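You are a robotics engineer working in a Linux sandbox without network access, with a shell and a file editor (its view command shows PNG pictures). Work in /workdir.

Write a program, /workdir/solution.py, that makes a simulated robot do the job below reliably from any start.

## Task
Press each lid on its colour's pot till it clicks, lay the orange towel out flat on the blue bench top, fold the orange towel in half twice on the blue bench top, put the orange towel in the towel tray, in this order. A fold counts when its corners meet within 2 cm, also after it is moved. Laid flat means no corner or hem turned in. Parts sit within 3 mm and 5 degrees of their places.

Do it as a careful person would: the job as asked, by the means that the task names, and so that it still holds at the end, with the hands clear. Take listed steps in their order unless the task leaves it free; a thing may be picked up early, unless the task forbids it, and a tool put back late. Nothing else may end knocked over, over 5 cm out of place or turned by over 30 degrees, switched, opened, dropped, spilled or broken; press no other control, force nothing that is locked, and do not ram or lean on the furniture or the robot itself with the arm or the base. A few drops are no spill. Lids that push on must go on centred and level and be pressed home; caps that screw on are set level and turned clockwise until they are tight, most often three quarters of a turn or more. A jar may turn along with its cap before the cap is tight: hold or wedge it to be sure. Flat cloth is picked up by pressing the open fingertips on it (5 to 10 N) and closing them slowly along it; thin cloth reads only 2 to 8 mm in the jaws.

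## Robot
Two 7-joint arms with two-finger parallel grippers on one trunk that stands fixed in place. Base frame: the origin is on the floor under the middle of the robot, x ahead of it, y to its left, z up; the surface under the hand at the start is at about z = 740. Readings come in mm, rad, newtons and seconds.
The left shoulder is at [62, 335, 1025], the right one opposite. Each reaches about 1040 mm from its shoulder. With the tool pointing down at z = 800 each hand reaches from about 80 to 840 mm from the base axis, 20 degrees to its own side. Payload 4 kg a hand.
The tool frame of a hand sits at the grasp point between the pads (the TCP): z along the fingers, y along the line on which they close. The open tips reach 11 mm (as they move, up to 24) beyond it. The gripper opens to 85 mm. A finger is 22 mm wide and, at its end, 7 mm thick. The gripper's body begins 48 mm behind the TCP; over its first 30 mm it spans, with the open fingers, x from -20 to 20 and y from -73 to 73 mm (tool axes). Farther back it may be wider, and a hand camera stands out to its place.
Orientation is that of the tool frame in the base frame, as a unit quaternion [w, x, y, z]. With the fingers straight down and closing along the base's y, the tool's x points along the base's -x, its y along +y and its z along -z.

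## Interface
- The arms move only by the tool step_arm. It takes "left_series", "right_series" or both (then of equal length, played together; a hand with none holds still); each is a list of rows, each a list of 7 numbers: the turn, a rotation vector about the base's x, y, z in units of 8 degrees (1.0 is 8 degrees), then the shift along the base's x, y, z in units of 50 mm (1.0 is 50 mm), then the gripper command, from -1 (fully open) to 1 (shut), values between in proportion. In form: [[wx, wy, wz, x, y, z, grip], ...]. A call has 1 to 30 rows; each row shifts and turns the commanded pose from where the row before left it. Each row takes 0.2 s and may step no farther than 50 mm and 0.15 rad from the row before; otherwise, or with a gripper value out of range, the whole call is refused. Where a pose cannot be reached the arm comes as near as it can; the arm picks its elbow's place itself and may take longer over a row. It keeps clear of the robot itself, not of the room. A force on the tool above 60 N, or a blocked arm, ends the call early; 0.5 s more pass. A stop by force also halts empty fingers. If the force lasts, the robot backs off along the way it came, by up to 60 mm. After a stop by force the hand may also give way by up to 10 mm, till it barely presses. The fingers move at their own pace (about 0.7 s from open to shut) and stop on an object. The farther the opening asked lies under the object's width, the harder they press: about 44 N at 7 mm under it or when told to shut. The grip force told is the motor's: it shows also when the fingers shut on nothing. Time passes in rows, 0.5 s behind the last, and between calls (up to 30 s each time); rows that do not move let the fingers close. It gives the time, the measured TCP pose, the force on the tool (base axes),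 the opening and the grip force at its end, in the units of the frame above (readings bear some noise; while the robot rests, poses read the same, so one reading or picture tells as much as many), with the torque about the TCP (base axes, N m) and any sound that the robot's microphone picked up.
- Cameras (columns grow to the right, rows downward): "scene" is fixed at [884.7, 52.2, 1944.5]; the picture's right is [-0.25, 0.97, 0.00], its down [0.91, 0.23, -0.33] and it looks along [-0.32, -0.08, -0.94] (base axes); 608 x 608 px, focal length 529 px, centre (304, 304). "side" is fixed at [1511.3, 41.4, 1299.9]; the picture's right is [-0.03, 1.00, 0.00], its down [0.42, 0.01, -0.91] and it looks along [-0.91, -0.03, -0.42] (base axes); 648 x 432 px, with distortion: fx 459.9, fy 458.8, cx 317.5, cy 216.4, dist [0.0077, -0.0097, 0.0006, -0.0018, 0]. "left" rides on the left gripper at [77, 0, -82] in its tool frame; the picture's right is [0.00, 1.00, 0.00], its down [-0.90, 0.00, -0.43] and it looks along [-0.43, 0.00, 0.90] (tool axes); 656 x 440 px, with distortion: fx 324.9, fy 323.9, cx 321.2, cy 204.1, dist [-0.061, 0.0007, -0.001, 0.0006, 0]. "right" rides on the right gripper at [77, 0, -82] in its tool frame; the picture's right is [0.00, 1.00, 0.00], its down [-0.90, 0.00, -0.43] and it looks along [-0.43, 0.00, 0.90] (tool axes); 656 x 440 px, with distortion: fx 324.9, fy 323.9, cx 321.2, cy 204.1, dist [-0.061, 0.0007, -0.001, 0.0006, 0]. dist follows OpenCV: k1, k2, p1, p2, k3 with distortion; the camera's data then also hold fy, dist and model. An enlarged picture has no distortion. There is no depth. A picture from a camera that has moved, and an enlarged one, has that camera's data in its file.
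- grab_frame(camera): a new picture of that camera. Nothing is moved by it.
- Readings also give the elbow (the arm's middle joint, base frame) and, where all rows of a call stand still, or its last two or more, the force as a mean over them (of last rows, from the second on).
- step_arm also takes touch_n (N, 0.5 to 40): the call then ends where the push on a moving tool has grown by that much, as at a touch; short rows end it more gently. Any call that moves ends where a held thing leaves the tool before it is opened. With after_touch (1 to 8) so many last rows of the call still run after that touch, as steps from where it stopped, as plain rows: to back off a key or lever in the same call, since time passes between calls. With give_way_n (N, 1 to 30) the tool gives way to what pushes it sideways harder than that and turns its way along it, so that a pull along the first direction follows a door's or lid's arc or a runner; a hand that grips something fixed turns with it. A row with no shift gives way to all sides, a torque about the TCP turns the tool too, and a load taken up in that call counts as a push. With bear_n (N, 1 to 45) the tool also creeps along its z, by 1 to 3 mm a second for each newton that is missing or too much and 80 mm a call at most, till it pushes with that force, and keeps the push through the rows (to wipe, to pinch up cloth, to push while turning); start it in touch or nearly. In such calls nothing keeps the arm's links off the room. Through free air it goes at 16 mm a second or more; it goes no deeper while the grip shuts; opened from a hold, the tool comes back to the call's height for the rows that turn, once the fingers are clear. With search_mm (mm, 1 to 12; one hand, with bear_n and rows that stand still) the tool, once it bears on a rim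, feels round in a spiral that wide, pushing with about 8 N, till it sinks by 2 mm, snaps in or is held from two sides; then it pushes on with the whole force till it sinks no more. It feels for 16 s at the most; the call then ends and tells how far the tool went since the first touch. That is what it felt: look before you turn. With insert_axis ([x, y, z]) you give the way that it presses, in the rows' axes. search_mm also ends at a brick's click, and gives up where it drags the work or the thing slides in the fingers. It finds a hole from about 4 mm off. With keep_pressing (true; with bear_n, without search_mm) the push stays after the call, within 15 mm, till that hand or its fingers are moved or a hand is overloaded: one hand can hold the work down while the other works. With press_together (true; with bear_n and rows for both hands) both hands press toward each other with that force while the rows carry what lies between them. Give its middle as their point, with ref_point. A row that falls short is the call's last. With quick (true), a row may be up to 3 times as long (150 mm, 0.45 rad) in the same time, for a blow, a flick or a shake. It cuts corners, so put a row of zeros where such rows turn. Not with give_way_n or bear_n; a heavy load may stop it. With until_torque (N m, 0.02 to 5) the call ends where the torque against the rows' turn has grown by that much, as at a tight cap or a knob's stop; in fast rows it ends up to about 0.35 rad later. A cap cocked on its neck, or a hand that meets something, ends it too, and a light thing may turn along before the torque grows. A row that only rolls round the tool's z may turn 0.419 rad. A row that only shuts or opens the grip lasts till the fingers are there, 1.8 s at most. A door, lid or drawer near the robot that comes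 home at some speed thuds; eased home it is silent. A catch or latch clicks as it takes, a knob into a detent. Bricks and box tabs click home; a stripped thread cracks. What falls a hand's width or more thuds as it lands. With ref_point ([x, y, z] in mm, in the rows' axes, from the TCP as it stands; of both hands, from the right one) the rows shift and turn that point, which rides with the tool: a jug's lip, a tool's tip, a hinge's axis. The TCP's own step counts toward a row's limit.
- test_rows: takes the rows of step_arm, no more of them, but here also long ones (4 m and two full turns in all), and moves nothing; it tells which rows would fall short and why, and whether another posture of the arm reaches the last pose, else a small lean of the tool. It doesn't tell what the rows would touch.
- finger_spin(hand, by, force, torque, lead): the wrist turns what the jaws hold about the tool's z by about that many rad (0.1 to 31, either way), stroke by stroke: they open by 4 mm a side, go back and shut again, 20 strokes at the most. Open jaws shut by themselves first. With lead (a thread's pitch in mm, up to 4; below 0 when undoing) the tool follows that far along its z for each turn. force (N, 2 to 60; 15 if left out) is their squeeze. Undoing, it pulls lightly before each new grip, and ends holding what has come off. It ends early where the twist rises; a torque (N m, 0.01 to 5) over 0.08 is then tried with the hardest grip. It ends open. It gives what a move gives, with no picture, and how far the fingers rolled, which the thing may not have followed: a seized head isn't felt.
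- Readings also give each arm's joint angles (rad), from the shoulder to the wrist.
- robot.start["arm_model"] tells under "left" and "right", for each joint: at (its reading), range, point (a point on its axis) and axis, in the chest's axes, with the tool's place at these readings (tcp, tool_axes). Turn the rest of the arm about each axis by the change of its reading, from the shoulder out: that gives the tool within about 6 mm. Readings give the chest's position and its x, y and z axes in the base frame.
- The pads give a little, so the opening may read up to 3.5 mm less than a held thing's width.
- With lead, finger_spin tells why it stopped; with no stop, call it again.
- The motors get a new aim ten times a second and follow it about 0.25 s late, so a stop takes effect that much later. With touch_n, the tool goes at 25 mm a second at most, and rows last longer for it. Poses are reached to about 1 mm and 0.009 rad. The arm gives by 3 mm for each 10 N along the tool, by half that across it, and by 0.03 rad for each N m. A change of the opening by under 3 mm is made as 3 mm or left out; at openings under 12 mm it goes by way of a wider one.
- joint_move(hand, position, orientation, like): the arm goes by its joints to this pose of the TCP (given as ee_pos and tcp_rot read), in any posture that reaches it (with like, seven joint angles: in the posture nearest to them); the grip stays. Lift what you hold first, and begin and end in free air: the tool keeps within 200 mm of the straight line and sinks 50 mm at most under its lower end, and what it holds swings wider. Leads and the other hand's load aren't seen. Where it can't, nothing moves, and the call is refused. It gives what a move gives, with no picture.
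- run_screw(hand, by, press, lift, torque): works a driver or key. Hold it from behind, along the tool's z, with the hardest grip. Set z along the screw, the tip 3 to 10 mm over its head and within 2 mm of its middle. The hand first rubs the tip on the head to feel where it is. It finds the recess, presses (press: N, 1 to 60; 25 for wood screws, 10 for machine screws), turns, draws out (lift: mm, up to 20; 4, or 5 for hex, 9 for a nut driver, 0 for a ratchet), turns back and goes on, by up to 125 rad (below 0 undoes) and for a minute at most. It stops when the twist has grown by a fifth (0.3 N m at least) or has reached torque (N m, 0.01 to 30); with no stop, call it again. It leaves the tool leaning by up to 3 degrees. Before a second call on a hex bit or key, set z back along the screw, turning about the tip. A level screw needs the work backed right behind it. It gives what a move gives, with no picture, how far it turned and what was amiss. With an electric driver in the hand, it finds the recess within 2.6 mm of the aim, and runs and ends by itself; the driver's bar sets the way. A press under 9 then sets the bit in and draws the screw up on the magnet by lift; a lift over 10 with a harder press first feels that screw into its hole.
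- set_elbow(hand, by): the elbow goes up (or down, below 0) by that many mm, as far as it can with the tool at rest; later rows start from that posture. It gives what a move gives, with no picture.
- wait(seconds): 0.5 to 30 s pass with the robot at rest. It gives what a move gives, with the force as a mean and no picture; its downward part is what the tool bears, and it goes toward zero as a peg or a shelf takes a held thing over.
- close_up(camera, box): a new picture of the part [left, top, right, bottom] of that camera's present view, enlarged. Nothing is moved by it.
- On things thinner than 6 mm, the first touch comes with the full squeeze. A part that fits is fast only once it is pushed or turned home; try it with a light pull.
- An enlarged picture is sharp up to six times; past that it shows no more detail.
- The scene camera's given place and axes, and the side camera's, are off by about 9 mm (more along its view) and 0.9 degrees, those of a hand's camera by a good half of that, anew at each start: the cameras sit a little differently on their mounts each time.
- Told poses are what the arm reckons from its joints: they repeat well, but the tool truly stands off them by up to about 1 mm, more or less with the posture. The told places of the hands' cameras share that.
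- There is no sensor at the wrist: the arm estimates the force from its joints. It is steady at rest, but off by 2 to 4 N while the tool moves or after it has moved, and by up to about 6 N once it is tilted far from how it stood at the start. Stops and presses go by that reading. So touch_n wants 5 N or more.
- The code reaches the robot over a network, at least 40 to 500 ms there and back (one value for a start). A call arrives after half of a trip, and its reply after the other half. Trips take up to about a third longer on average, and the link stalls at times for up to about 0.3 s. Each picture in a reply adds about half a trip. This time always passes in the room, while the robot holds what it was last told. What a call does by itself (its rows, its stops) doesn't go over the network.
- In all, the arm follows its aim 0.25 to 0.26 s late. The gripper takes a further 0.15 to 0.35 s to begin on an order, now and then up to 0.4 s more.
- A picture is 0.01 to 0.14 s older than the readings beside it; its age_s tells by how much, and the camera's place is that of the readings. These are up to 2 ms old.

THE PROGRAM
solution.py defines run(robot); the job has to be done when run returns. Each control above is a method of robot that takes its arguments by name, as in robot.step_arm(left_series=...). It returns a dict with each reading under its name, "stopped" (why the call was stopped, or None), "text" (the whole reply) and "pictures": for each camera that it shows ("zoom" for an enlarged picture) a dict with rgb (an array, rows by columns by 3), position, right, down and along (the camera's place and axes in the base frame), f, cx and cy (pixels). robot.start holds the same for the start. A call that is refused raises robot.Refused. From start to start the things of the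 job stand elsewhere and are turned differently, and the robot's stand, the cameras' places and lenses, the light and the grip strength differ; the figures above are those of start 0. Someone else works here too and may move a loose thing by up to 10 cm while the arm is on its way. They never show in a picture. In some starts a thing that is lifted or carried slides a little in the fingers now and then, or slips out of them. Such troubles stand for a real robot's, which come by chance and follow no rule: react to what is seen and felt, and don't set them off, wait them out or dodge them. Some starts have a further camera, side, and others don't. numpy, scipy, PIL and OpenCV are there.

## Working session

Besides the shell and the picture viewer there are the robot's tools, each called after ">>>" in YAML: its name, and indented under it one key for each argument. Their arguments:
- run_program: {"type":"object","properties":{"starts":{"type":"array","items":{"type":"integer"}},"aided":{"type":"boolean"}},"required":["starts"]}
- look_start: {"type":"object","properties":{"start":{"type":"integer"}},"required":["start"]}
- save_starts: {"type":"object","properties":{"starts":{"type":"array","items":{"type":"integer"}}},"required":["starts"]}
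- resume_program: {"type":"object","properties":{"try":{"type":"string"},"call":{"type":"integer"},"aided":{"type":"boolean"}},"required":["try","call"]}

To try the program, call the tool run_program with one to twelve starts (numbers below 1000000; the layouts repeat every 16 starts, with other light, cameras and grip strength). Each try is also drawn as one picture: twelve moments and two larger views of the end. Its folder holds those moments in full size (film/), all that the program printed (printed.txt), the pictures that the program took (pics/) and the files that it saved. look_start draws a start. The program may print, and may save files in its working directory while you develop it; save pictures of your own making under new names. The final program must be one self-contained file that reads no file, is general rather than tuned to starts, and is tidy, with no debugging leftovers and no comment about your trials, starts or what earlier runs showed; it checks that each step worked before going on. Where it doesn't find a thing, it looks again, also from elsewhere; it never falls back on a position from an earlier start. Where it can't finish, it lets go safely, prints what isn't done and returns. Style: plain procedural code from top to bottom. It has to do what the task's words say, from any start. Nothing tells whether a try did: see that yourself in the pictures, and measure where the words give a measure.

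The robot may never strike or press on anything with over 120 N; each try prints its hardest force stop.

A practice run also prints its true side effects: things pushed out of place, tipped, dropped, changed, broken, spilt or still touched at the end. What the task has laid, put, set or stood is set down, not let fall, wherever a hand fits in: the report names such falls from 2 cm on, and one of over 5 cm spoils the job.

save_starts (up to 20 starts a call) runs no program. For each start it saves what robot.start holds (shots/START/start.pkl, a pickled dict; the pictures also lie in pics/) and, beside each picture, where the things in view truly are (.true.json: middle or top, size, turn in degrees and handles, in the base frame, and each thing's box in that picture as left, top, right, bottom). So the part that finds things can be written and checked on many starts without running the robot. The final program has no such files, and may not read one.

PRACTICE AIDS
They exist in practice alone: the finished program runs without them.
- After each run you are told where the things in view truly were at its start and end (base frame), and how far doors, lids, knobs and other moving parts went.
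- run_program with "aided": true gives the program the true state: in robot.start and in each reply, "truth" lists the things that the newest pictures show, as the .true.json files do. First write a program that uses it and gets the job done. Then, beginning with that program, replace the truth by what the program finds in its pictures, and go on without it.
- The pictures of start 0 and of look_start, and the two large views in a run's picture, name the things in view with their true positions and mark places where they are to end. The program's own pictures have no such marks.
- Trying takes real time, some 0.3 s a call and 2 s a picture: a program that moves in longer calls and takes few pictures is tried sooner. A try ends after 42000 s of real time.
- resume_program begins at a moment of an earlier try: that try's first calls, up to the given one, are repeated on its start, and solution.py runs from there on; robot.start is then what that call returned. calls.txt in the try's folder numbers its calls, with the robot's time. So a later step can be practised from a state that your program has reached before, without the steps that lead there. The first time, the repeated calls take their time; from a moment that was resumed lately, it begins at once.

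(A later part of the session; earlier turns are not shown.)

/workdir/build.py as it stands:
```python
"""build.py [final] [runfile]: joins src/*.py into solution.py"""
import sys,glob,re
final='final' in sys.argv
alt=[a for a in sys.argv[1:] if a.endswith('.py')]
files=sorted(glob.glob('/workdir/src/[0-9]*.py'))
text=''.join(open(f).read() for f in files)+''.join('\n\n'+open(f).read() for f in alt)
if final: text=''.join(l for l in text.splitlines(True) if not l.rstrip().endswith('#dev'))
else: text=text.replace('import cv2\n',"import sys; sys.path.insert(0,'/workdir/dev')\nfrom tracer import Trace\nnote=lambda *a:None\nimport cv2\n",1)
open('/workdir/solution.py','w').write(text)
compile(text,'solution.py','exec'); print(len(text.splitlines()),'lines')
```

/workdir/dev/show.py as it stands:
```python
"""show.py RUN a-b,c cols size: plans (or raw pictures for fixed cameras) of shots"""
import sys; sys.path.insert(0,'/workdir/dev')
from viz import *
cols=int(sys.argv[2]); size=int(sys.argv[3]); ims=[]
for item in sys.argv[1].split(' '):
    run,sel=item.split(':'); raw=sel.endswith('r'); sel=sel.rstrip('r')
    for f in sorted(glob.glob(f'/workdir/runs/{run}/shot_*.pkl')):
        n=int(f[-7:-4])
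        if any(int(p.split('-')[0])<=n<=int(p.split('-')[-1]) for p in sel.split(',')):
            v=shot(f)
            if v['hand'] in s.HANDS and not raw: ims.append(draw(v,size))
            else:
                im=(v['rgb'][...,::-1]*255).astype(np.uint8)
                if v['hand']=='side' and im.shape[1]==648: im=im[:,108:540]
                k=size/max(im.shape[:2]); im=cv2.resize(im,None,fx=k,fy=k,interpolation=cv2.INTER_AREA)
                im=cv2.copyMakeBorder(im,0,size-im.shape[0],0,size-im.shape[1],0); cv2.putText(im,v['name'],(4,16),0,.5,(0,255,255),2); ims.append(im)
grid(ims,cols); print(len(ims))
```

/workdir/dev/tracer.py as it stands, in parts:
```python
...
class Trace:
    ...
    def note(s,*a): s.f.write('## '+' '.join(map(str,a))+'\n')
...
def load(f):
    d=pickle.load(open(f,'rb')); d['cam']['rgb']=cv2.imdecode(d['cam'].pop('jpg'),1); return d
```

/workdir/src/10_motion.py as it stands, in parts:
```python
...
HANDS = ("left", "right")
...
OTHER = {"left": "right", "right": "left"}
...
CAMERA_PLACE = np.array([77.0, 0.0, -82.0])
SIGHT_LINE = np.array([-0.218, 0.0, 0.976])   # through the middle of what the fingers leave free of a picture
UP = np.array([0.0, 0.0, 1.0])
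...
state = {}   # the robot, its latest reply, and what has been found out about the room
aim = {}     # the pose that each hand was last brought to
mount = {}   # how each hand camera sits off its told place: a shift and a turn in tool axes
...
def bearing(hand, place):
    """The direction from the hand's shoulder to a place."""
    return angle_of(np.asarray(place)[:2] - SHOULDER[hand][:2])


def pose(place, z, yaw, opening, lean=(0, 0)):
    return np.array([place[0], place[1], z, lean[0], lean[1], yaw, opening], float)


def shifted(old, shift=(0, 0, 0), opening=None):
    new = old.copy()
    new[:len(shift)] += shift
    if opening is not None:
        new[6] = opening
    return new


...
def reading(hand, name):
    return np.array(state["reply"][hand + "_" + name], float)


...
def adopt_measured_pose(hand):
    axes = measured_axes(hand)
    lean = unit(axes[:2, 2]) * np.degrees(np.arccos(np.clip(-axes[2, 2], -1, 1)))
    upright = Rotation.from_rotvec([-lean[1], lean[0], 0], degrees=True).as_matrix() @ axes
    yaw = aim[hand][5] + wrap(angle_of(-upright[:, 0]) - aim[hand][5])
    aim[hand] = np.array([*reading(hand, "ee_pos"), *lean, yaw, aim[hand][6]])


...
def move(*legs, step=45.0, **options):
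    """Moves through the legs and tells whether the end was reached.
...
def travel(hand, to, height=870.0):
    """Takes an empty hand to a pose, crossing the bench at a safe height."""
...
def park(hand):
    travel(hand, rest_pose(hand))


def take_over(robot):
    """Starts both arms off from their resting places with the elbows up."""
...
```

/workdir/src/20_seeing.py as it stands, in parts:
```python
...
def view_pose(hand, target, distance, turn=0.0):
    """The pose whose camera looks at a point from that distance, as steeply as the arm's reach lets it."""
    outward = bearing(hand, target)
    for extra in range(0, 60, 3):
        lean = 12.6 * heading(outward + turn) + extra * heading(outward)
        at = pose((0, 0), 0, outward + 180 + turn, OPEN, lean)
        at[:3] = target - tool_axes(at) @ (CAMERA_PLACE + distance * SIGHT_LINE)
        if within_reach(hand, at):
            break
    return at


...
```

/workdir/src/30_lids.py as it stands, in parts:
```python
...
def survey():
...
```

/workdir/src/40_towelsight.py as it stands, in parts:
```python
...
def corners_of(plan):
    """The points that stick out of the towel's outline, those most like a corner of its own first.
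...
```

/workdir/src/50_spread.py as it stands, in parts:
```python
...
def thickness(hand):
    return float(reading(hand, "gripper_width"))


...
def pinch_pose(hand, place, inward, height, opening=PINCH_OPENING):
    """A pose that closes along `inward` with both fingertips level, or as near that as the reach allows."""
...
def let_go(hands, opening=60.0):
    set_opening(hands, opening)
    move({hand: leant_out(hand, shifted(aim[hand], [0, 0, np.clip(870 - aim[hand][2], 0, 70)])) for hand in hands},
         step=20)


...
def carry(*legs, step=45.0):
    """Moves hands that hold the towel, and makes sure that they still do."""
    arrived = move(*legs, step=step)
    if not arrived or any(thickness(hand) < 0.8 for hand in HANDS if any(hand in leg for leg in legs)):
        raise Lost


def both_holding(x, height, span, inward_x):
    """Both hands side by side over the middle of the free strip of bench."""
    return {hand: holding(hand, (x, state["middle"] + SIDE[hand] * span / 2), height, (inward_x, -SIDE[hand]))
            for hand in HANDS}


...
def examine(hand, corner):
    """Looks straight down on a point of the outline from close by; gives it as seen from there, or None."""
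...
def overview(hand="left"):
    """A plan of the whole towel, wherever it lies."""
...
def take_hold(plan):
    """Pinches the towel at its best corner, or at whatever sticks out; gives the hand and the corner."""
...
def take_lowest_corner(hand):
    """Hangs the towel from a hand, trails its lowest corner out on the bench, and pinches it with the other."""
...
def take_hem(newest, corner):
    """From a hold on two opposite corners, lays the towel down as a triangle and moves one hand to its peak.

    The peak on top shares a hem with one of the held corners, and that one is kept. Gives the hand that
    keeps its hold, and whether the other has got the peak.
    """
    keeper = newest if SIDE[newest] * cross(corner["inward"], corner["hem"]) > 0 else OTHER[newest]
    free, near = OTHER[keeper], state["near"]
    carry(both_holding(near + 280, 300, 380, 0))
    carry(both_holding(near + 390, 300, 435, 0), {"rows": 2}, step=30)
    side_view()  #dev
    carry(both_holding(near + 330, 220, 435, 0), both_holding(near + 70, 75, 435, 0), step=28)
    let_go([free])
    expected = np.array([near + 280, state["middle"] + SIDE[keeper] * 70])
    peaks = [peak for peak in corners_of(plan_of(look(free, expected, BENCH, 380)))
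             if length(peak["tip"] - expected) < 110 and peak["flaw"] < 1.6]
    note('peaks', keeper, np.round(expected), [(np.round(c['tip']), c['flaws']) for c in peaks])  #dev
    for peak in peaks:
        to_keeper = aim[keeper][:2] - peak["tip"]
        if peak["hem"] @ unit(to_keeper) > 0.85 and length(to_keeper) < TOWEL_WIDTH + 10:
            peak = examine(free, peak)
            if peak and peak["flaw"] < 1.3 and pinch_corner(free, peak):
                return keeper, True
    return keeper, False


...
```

```bash
cd /workdir && python3 - <<'E'
import sys,glob,pickle; sys.path.insert(0,'dev')
from tracer import load
M={}
for run in glob.glob('runs/008_*'):
    M[int(run.split('start')[1])]=load(sorted(glob.glob(run+'/shot*'))[-1])['mount']
pickle.dump(M,open('dev/mounts.pkl','wb'))
s=open('src/10_motion.py').read()
s=s.replace('''SIGHT_LINE = np.array([-0.218, 0.0, 0.976])   # through the middle of what the fingers leave free of a picture''','''SIGHT_LINE = np.array([-0.391, 0.0, 0.921])   # through a hand camera's picture, a little above its middle''')
open('src/10_motion.py','w').write(s)
s=open('src/20_seeing.py').read()
s=s.replace('lean = 12.6 * heading','lean = 23 * heading')
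open('src/20_seeing.py','w').write(s)
s=open('src/50_spread.py').read()
s=s.replace('435, 0','405, 0').replace('300, 380, 0','300, 360, 0')
open('src/50_spread.py','w').write(s)
E
cat > dev/common.py <<'E'
def side_view():
    state["robot"].grab_frame(camera="side")
def truth(name):
    for t in state['reply'].get('truth',[]):
        if t['name']==name: return t
def own(): return np.array(truth('orange towel')['own_corners'])
def dev_zone():
    import os,json,glob
    n=int(os.getcwd().split('start')[-1]); state['n']=n; T={}
    for f in sorted(glob.glob(f'/workdir/shots/{n%16}/pics/*.true.json')):
        d=json.load(open(f)); T.update({t['name']:t for t in (d if isinstance(d,list) else d['things'])})
    b=T['blue bench top']['top']; t=T['tray']; a=np.radians(t['yaw'])
    edge=t['top'][1]-120*abs(np.sin(a))-150*abs(np.cos(a))
    state['near']=b[0]-350; state['middle']=(edge+b[1]-270)/2; state['T']=T; state['twist']={}
def dev_start(robot,resume=False):
    import pickle
    robot = Trace(robot); globals()['note'] = robot.note
    if resume:
        state.update(robot=robot,reply=robot.start,told='')
        for h in HANDS:
            aim[h]=pose((0,0),0,bearing(h,reading(h,'ee_pos'))+180,0 if thickness(h)<12 else thickness(h)); adopt_measured_pose(h)
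    else: take_over(robot)
    dev_zone(); M=pickle.load(open('/workdir/dev/mounts.pkl','rb'))
    if state['n'] in M: mount.update(M[state['n']])
    else: survey()
E
cat > dev/exp2.py <<'E'
def trial(hand,c,opening,inset,force,mode,direction):
    inward=c['inward']
    if direction=='bis': place=c['tip']+inward*(inset+opening/2); closing=inward
    elif direction=='across': place=c['tip']+inward*inset; closing=np.array([-inward[1],inward[0]])
    elif direction=='hem': place=c['tip']+c['side']*15+c['hem']*(inset+opening/2); closing=c['hem']
    at=pinch_pose(hand,place,closing,3,opening)
    travel(hand,shifted(at,[0,0,30]),height=at[2]+30)
    move({hand: shifted(at, [0, 0, 10])}, {hand: at, "step": 5})
    at=aim[hand]; t=state['reply']['time']
    if mode=='two': move({hand: at, "rows": 2}, {hand: shifted(at, opening=opening/2)}, {hand: shifted(at, opening=0)}, bear_n=force)
    else:
        n=int(opening/4); ws=[opening*(1-k/n) for k in range(1,n+1)]; ws=[w if w>=10 else 0 for w in ws]
        sweep=np.append(closing,0)*(opening/2/n if mode=='anchor' else 0.05)
        move({hand: at, "rows": 2}, *[{hand: shifted(at,sweep*(k+1),w)} for k,w in enumerate(ws)],{"rows":2}, bear_n=force)
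    w0,g0,t=thickness(hand),float(reading(hand,'grasp_force')),state['reply']['time']-t
    low=shifted(aim[hand],[0,0,3]); i=np.argmin(np.linalg.norm(own()[:,:2]-c['tip'],axis=1))
    move({hand:shifted(low,[*(inward*30),70])},step=20)
    w1=thickness(hand); z=own()[i][2]
    move({hand:shifted(low,[0,0,3])},step=20)
    let_go([hand],opening+15)
    note('TRIAL',direction,opening,inset,force,mode,f'w={w0} g={g0} t={t:.1f} lifted w={w1} z={z:.0f} back={np.round(own()[i][:2]-c["tip"])}')
def run(robot):
    dev_start(robot)
    V=[(38,5,7,'two','bis'),(38,5,7,'slow','bis'),(38,18,7,'two','bis'),(38,18,7,'slow','bis'),(56,5,7,'slow','bis'),(56,16,7,'slow','bis'),(56,16,7,'two','bis'),(56,-6,7,'slow','bis'),
       (46,14,10,'slow','bis'),(46,14,4,'slow','bis'),(46,14,7,'anchor','bis'),(44,32,7,'slow','across'),(44,10,7,'slow','hem')]
    hand,held=take_hold(overview())
    for _ in range(2):
        corner=take_lowest_corner(hand)
        if corner: break
    near=state['near']
    carry(both_holding(near + 280, 300, 330, 0))
    carry(both_holding(near + 390, 300, 380, 0), {"rows": 2}, step=30)
    side_view()
    carry(both_holding(near + 330, 220, 380, 0), both_holding(near + 70, 65, 380, 0), step=28)
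    let_go(HANDS)
    cs=[c for c in corners_of(overview()) if c['flaw']<1 and c['inward'][0]<-.5]
    c=cs[0]; hand='left' if c['tip'][1]>state['middle'] else 'right'; park(OTHER[hand])
    k=state['n']*5
    for j in range(len(V)):
        c=examine(hand,c)
        if c is None or c['flaw']>1.2: break
        trial(hand,c,*V[(k+j)%len(V)])
E
python3 build.py dev/common.py dev/exp2.py; python3 dev/show.py '008_start1:255-305 008_start10:60-78 008_start3:60-85' 6 320
```

```text
972 lines
18
```

View /workdir/v/a.png

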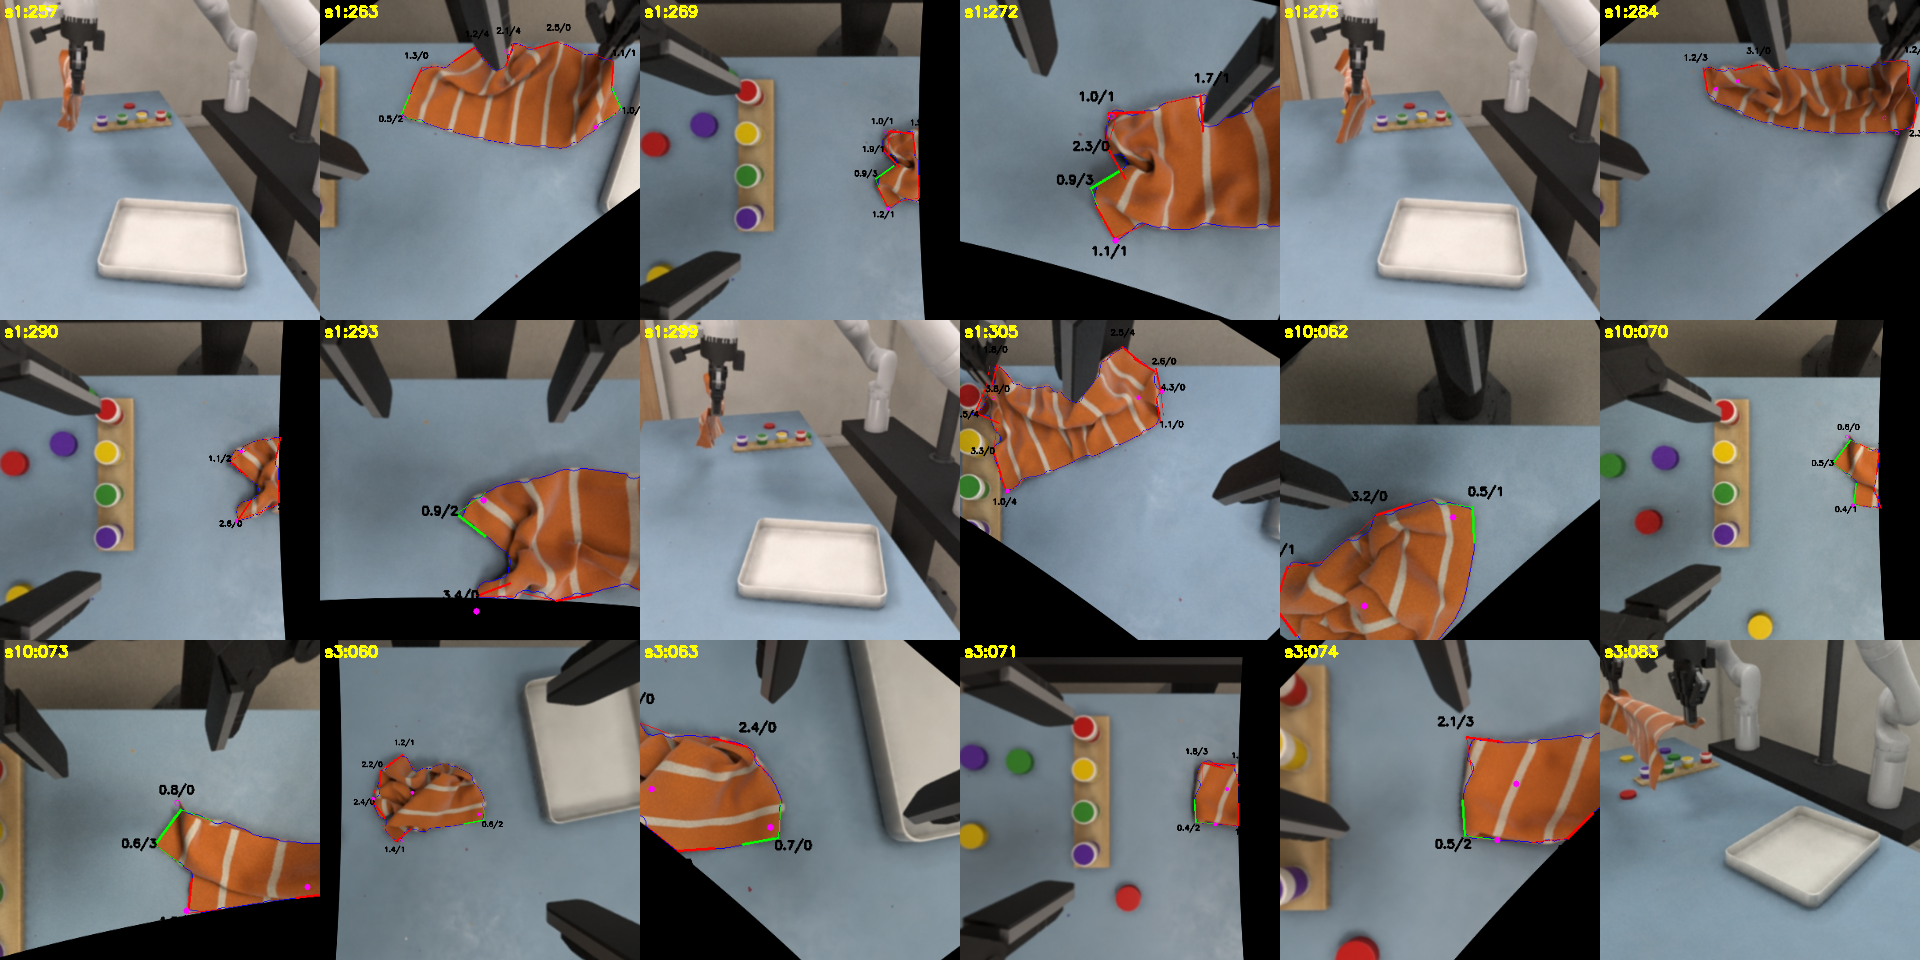

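>>> run_program:
  starts: [0,1,2,4,8,15]
  aided: true

```text
start 0: the program ran to its end; ended at 239 s after 100 calls; force stops 0; side effects: none; picture: runs/009_start0/film.png
truly, at the start (base frame, mm): red pot lid middle [600.0, -494.0, 746.0], turned -144.0 degrees; yellow pot lid middle [489.0, -548.0, 746.0], turned -126.0 degrees; green pot lid middle [332.0, -488.0, 746.0], turned 11.0 degrees; purple pot lid middle [433.0, -651.0, 746.0], turned 5.0 degrees; orange towel middle [563.0, -28.0, 757.0], its own corners [[536.0, -58.0, 741.0], [634.0, -135.0, 743.0], [642.0, -44.0, 741.0], [527.0, 131.0, 741.0]], 31% lying open; blue bench top top [680.0, -100.0, 740.0], turned -90.0 degrees; tray top [636.0, 304.0, 744.0], turned -97.0 degrees; towel tray middle [636.0, 304.0, 757.0], turned -97.0 degrees
truly, at the end (base frame, mm): red pot lid middle [600.0, -494.0, 746.0], turned -144.0 degrees; yellow pot lid middle [489.0, -548.0, 746.0], turned -126.0 degrees; green pot lid middle [332.0, -488.0, 746.0], turned 11.0 degrees; purple pot lid middle [433.0, -651.0, 746.0], turned 5.0 degrees; orange towel middle [530.0, -72.0, 746.0], its own corners [[461.0, -112.0, 741.0], [481.0, -261.0, 744.0], [713.0, 47.0, 742.0], [487.0, 164.0, 741.0]], 71% lying open; blue bench top top [680.0, -100.0, 740.0], turned -90.0 degrees; tray top [636.0, 304.0, 744.0], turned -97.0 degrees; towel tray middle [636.0, 304.0, 757.0], turned -97.0 degrees

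start 1: the program ran to its end; ended at 112 s after 46 calls; force stops 0; side effects: none; picture: runs/009_start1/film.png
truly, at the start (base frame, mm): red pot lid middle [498.0, -451.0, 746.0], turned -143.0 degrees; yellow pot lid middle [761.0, -437.0, 746.0], turned 164.0 degrees; green pot lid middle [372.0, -310.0, 746.0], turned 126.0 degrees; purple pot lid middle [460.0, -354.0, 746.0], turned -104.0 degrees; orange towel middle [543.0, 25.0, 758.0], its own corners [[528.0, -24.0, 741.0], [603.0, -65.0, 762.0], [643.0, 60.0, 741.0], [446.0, 154.0, 741.0]], 26% lying open; blue bench top top [680.0, 50.0, 740.0], turned -90.0 degrees; tray top [537.0, 434.0, 744.0], turned -109.0 degrees; towel tray middle [537.0, 434.0, 757.0], turned -109.0 degrees
truly, at the end (base frame, mm): red pot lid middle [498.0, -451.0, 746.0], turned -143.0 degrees; yellow pot lid middle [761.0, -437.0, 746.0], turned 164.0 degrees; green pot lid middle [372.0, -310.0, 746.0], turned 126.0 degrees; purple pot lid middle [460.0, -354.0, 746.0], turned -104.0 degrees; orange towel middle [457.0, 24.0, 745.0], its own corners [[464.0, -138.0, 742.0], [452.0, -214.0, 741.0], [591.0, 130.0, 741.0], [392.0, 256.0, 741.0]], 71% lying open; blue bench top top [680.0, 50.0, 740.0], turned -90.0 degrees; tray top [537.0, 434.0, 744.0], turned -109.0 degrees; towel tray middle [537.0, 434.0, 757.0], turned -109.0 degrees

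start 2: the program ran to its end; ended at 147 s after 62 calls; force stops 0; side effects: none; picture: runs/009_start2/film.png
truly, at the start (base frame, mm): red pot lid middle [431.0, -436.0, 746.0], turned 5.0 degrees; yellow pot lid middle [819.0, -179.0, 746.0], turned 13.0 degrees; green pot lid middle [610.0, -366.0, 746.0], turned -86.0 degrees; purple pot lid middle [599.0, -488.0, 746.0], turned 81.0 degrees; orange towel middle [607.0, 52.0, 758.0], its own corners [[592.0, 24.0, 741.0], [704.0, -25.0, 754.0], [681.0, 62.0, 744.0], [508.0, 205.0, 741.0]], 30% lying open; blue bench top top [680.0, 50.0, 740.0], turned -90.0 degrees; tray top [600.0, 435.0, 744.0], turned -78.0 degrees
truly, at the end (base frame, mm): red pot lid middle [431.0, -436.0, 746.0], turned 5.0 degrees; yellow pot lid middle [819.0, -179.0, 746.0], turned 13.0 degrees; green pot lid middle [610.0, -366.0, 746.0], turned -86.0 degrees; purple pot lid middle [599.0, -488.0, 746.0], turned 81.0 degrees; orange towel middle [443.0, -13.0, 747.0], its own corners [[633.0, -41.0, 758.0], [419.0, -214.0, 741.0], [565.0, 21.0, 741.0], [372.0, 209.0, 741.0]], 53% lying open; blue bench top top [680.0, 50.0, 740.0], turned -90.0 degrees; tray top [600.0, 435.0, 744.0], turned -78.0 degrees; towel tray middle [600.0, 435.0, 757.0], turned -78.0 degrees

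start 4: the program ran to its end; ended at 192 s after 86 calls; force stops 0; side effects: none; picture: runs/009_start4/film.png
truly, at the start (base frame, mm): red pot lid middle [694.0, -304.0, 746.0], turned -39.0 degrees; yellow pot lid middle [335.0, -465.0, 746.0], turned -63.0 degrees; green pot lid middle [338.0, -373.0, 746.0], turned -167.0 degrees; purple pot lid middle [452.0, -411.0, 746.0], turned 47.0 degrees; orange towel middle [583.0, -15.0, 757.0], its own corners [[570.0, -38.0, 741.0], [593.0, -122.0, 756.0], [676.0, -27.0, 741.0], [590.0, 126.0, 741.0]], 28% lying open; blue bench top top [630.0, 0.0, 740.0], turned -90.0 degrees; tray top [594.0, 427.0, 744.0], turned -110.0 degrees; towel tray middle [594.0, 427.0, 757.0], turned -110.0 degrees
truly, at the end (base frame, mm): red pot lid middle [694.0, -304.0, 746.0], turned -39.0 degrees; yellow pot lid middle [335.0, -465.0, 746.0], turned -63.0 degrees; green pot lid middle [338.0, -373.0, 746.0], turned -167.0 degrees; purple pot lid middle [452.0, -411.0, 746.0], turned 47.0 degrees; orange towel middle [436.0, 4.0, 744.0], its own corners [[428.0, -161.0, 741.0], [462.0, -240.0, 741.0], [618.0, 118.0, 769.0], [403.0, 222.0, 741.0]], 73% lying open; blue bench top top [630.0, 0.0, 740.0], turned -90.0 degrees; tray top [594.0, 427.0, 744.0], turned -110.0 degrees; towel tray middle [594.0, 427.0, 757.0], turned -110.0 degrees

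start 8: the program ran to its end; ended at 163 s after 70 calls; force stops 0; side effects: none; picture: runs/009_start8/film.png
truly, at the start (base frame, mm): red pot lid middle [741.0, -435.0, 746.0], turned 127.0 degrees; yellow pot lid middle [644.0, -541.0, 746.0], turned 89.0 degrees; green pot lid middle [291.0, -541.0, 746.0], turned 87.0 degrees; purple pot lid middle [446.0, -523.0, 746.0], turned 172.0 degrees; orange towel middle [520.0, -45.0, 757.0], its own corners [[506.0, -64.0, 741.0], [517.0, -148.0, 755.0], [611.0, -63.0, 741.0], [531.0, 110.0, 741.0]], 26% lying open; blue bench top top [580.0, -100.0, 740.0], turned -90.0 degrees; tray top [529.0, 254.0, 744.0], turned -66.0 degrees; towel tray middle [529.0, 254.0, 757.0], turned -66.0 degrees
truly, at the end (base frame, mm): red pot lid middle [741.0, -435.0, 746.0], turned 127.0 degrees; yellow pot lid middle [644.0, -541.0, 746.0], turned 89.0 degrees; green pot lid middle [291.0, -541.0, 746.0], turned 87.0 degrees; purple pot lid middle [446.0, -523.0, 746.0], turned 172.0 degrees; orange towel middle [370.0, -141.0, 745.0], its own corners [[431.0, -275.0, 741.0], [340.0, -377.0, 761.0], [538.0, -43.0, 741.0], [310.0, 95.0, 741.0]], 66% lying open; blue bench top top [580.0, -100.0, 740.0], turned -90.0 degrees; tray top [529.0, 254.0, 744.0], turned -66.0 degrees; towel tray middle [529.0, 254.0, 757.0], turned -66.0 degrees

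start 15: the program ran to its end; ended at 141 s after 55 calls; force stops 0; side effects: none; picture: runs/009_start15/film.png
truly, at the start (base frame, mm): red pot lid middle [550.0, -444.0, 746.0], turned 176.0 degrees; yellow pot lid middle [780.0, -360.0, 746.0], turned -9.0 degrees; green pot lid middle [622.0, -565.0, 746.0], turned 50.0 degrees; purple pot lid middle [449.0, -507.0, 746.0], turned -26.0 degrees; orange towel middle [552.0, -63.0, 760.0], its own corners [[544.0, -91.0, 741.0], [605.0, -151.0, 746.0], [630.0, -51.0, 741.0], [457.0, 72.0, 741.0]], 28% lying open; blue bench top top [680.0, -50.0, 740.0], turned -90.0 degrees; tray top [598.0, 358.0, 744.0], turned -63.0 degrees; towel tray middle [598.0, 358.0, 757.0], turned -63.0 degrees
truly, at the end (base frame, mm): red pot lid middle [550.0, -444.0, 746.0], turned 176.0 degrees; yellow pot lid middle [780.0, -360.0, 746.0], turned -9.0 degrees; green pot lid middle [622.0, -565.0, 746.0], turned 50.0 degrees; purple pot lid middle [449.0, -507.0, 746.0], turned -26.0 degrees; orange towel middle [427.0, -81.0, 744.0], its own corners [[458.0, -221.0, 742.0], [459.0, -284.0, 746.0], [576.0, 25.0, 742.0], [366.0, 156.0, 741.0]], 67% lying open; blue bench top top [680.0, -50.0, 740.0], turned -90.0 degrees; tray top [598.0, 358.0, 744.0], turned -63.0 degrees; towel tray middle [598.0, 358.0, 757.0], turned -63.0 degrees
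```

```bash
cd /workdir; grep "TRIAL\|pinched" runs/009*/trace.txt | sed 's/runs.009_start//; s/.trace.txt:## / /'; python3 - <<'E'
import glob
sel=[]
for r in sorted(glob.glob('/workdir/runs/009*')):
    import pickle
    fs=sorted(glob.glob(r+'/shot*')); W=[pickle.load(open(f,'rb'))['who'] for f in fs]
    ov=[f for f,w in zip(fs,W) if 'overview' in w][-1]
    sel.append(f"{r.split('/')[-1]}:{int(ov[-7:-4])},{int(fs[-1][-7:-4])}")
open('/tmp/sel','w').write(' '.join(sel))
E
python3 dev/show.py "$(cat /tmp/sel)" 6 320
```

```text
0 pinched left [537. 109.] 2.4
0 pinched right [ 574. -209.] 3.1
0 TRIAL bis 38 5 7 two w=0.0 g=1.3 t=7.3 lifted w=0.0 z=741 back=[7. 5.]
0 TRIAL bis 38 5 7 slow w=2.1 g=43.3 t=4.7 lifted w=2.1 z=806 back=[21.  6.]
0 TRIAL bis 38 18 7 two w=2.1 g=16.2 t=7.2 lifted w=2.1 z=794 back=[9. 3.]
0 TRIAL bis 38 18 7 slow w=2.4 g=8.0 t=9.5 lifted w=2.4 z=807 back=[25.  7.]
0 TRIAL bis 56 5 7 slow w=7.3 g=35.7 t=13.3 lifted w=6.6 z=792 back=[21.  5.]
0 TRIAL bis 56 16 7 slow w=2.4 g=10.6 t=9.9 lifted w=2.4 z=802 back=[3. 5.]
1 pinched left [461. 136.] 2.9
1 pinched right [548.  -3.] 3.2
1 TRIAL bis 56 16 7 slow w=2.9 g=4.4 t=9.4 lifted w=2.3 z=784 back=[-50. -24.]
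15 pinched left [474.  55.] 3.2
15 pinched right [552. -75.] 0.0
15 pinched right [447. -62.] 3.2
15 TRIAL bis 46 14 7 anchor w=2.2 g=30.8 t=3.7 lifted w=2.2 z=776 back=[-40. -17.]
2 pinched left [523. 189.] 2.8
2 pinched right [554.  -2.] 3.1
2 TRIAL bis 46 14 7 anchor w=1.8 g=1.9 t=3.7 lifted w=0.7 z=741 back=[-10.  -0.]
2 TRIAL across 44 32 7 slow w=3.1 g=4.9 t=10.3 lifted w=3.1 z=814 back=[ 5. -7.]
4 pinched left [594. 120.] 3.3
4 pinched right [513. -85.] 2.9
4 TRIAL bis 56 -6 7 slow w=3.3 g=3.0 t=9.3 lifted w=2.4 z=814 back=[13.  2.]
4 TRIAL bis 46 14 10 slow w=3.3 g=2.4 t=10.2 lifted w=2.0 z=792 back=[13. 10.]
4 TRIAL bis 46 14 4 slow w=2.9 g=2.3 t=9.1 lifted w=2.9 z=794 back=[21.  9.]
4 TRIAL bis 46 14 7 anchor w=2.4 g=22.8 t=3.6 lifted w=2.4 z=793 back=[4. 6.]
4 TRIAL across 44 32 7 slow w=4.0 g=4.6 t=10.2 lifted w=3.3 z=839 back=[ -1. -27.]
8 pinched left [529.  85.] 3.0
8 pinched right [ 445. -238.] 3.7
8 TRIAL bis 38 5 7 slow w=1.9 g=39.8 t=5.0 lifted w=1.5 z=805 back=[7. 1.]
8 TRIAL bis 38 18 7 two w=1.5 g=1.3 t=7.0 lifted w=0.0 z=741 back=[7. 5.]
8 TRIAL bis 38 18 7 slow w=1.5 g=39.8 t=4.4 lifted w=1.5 z=789 back=[-11. -18.]
12
```

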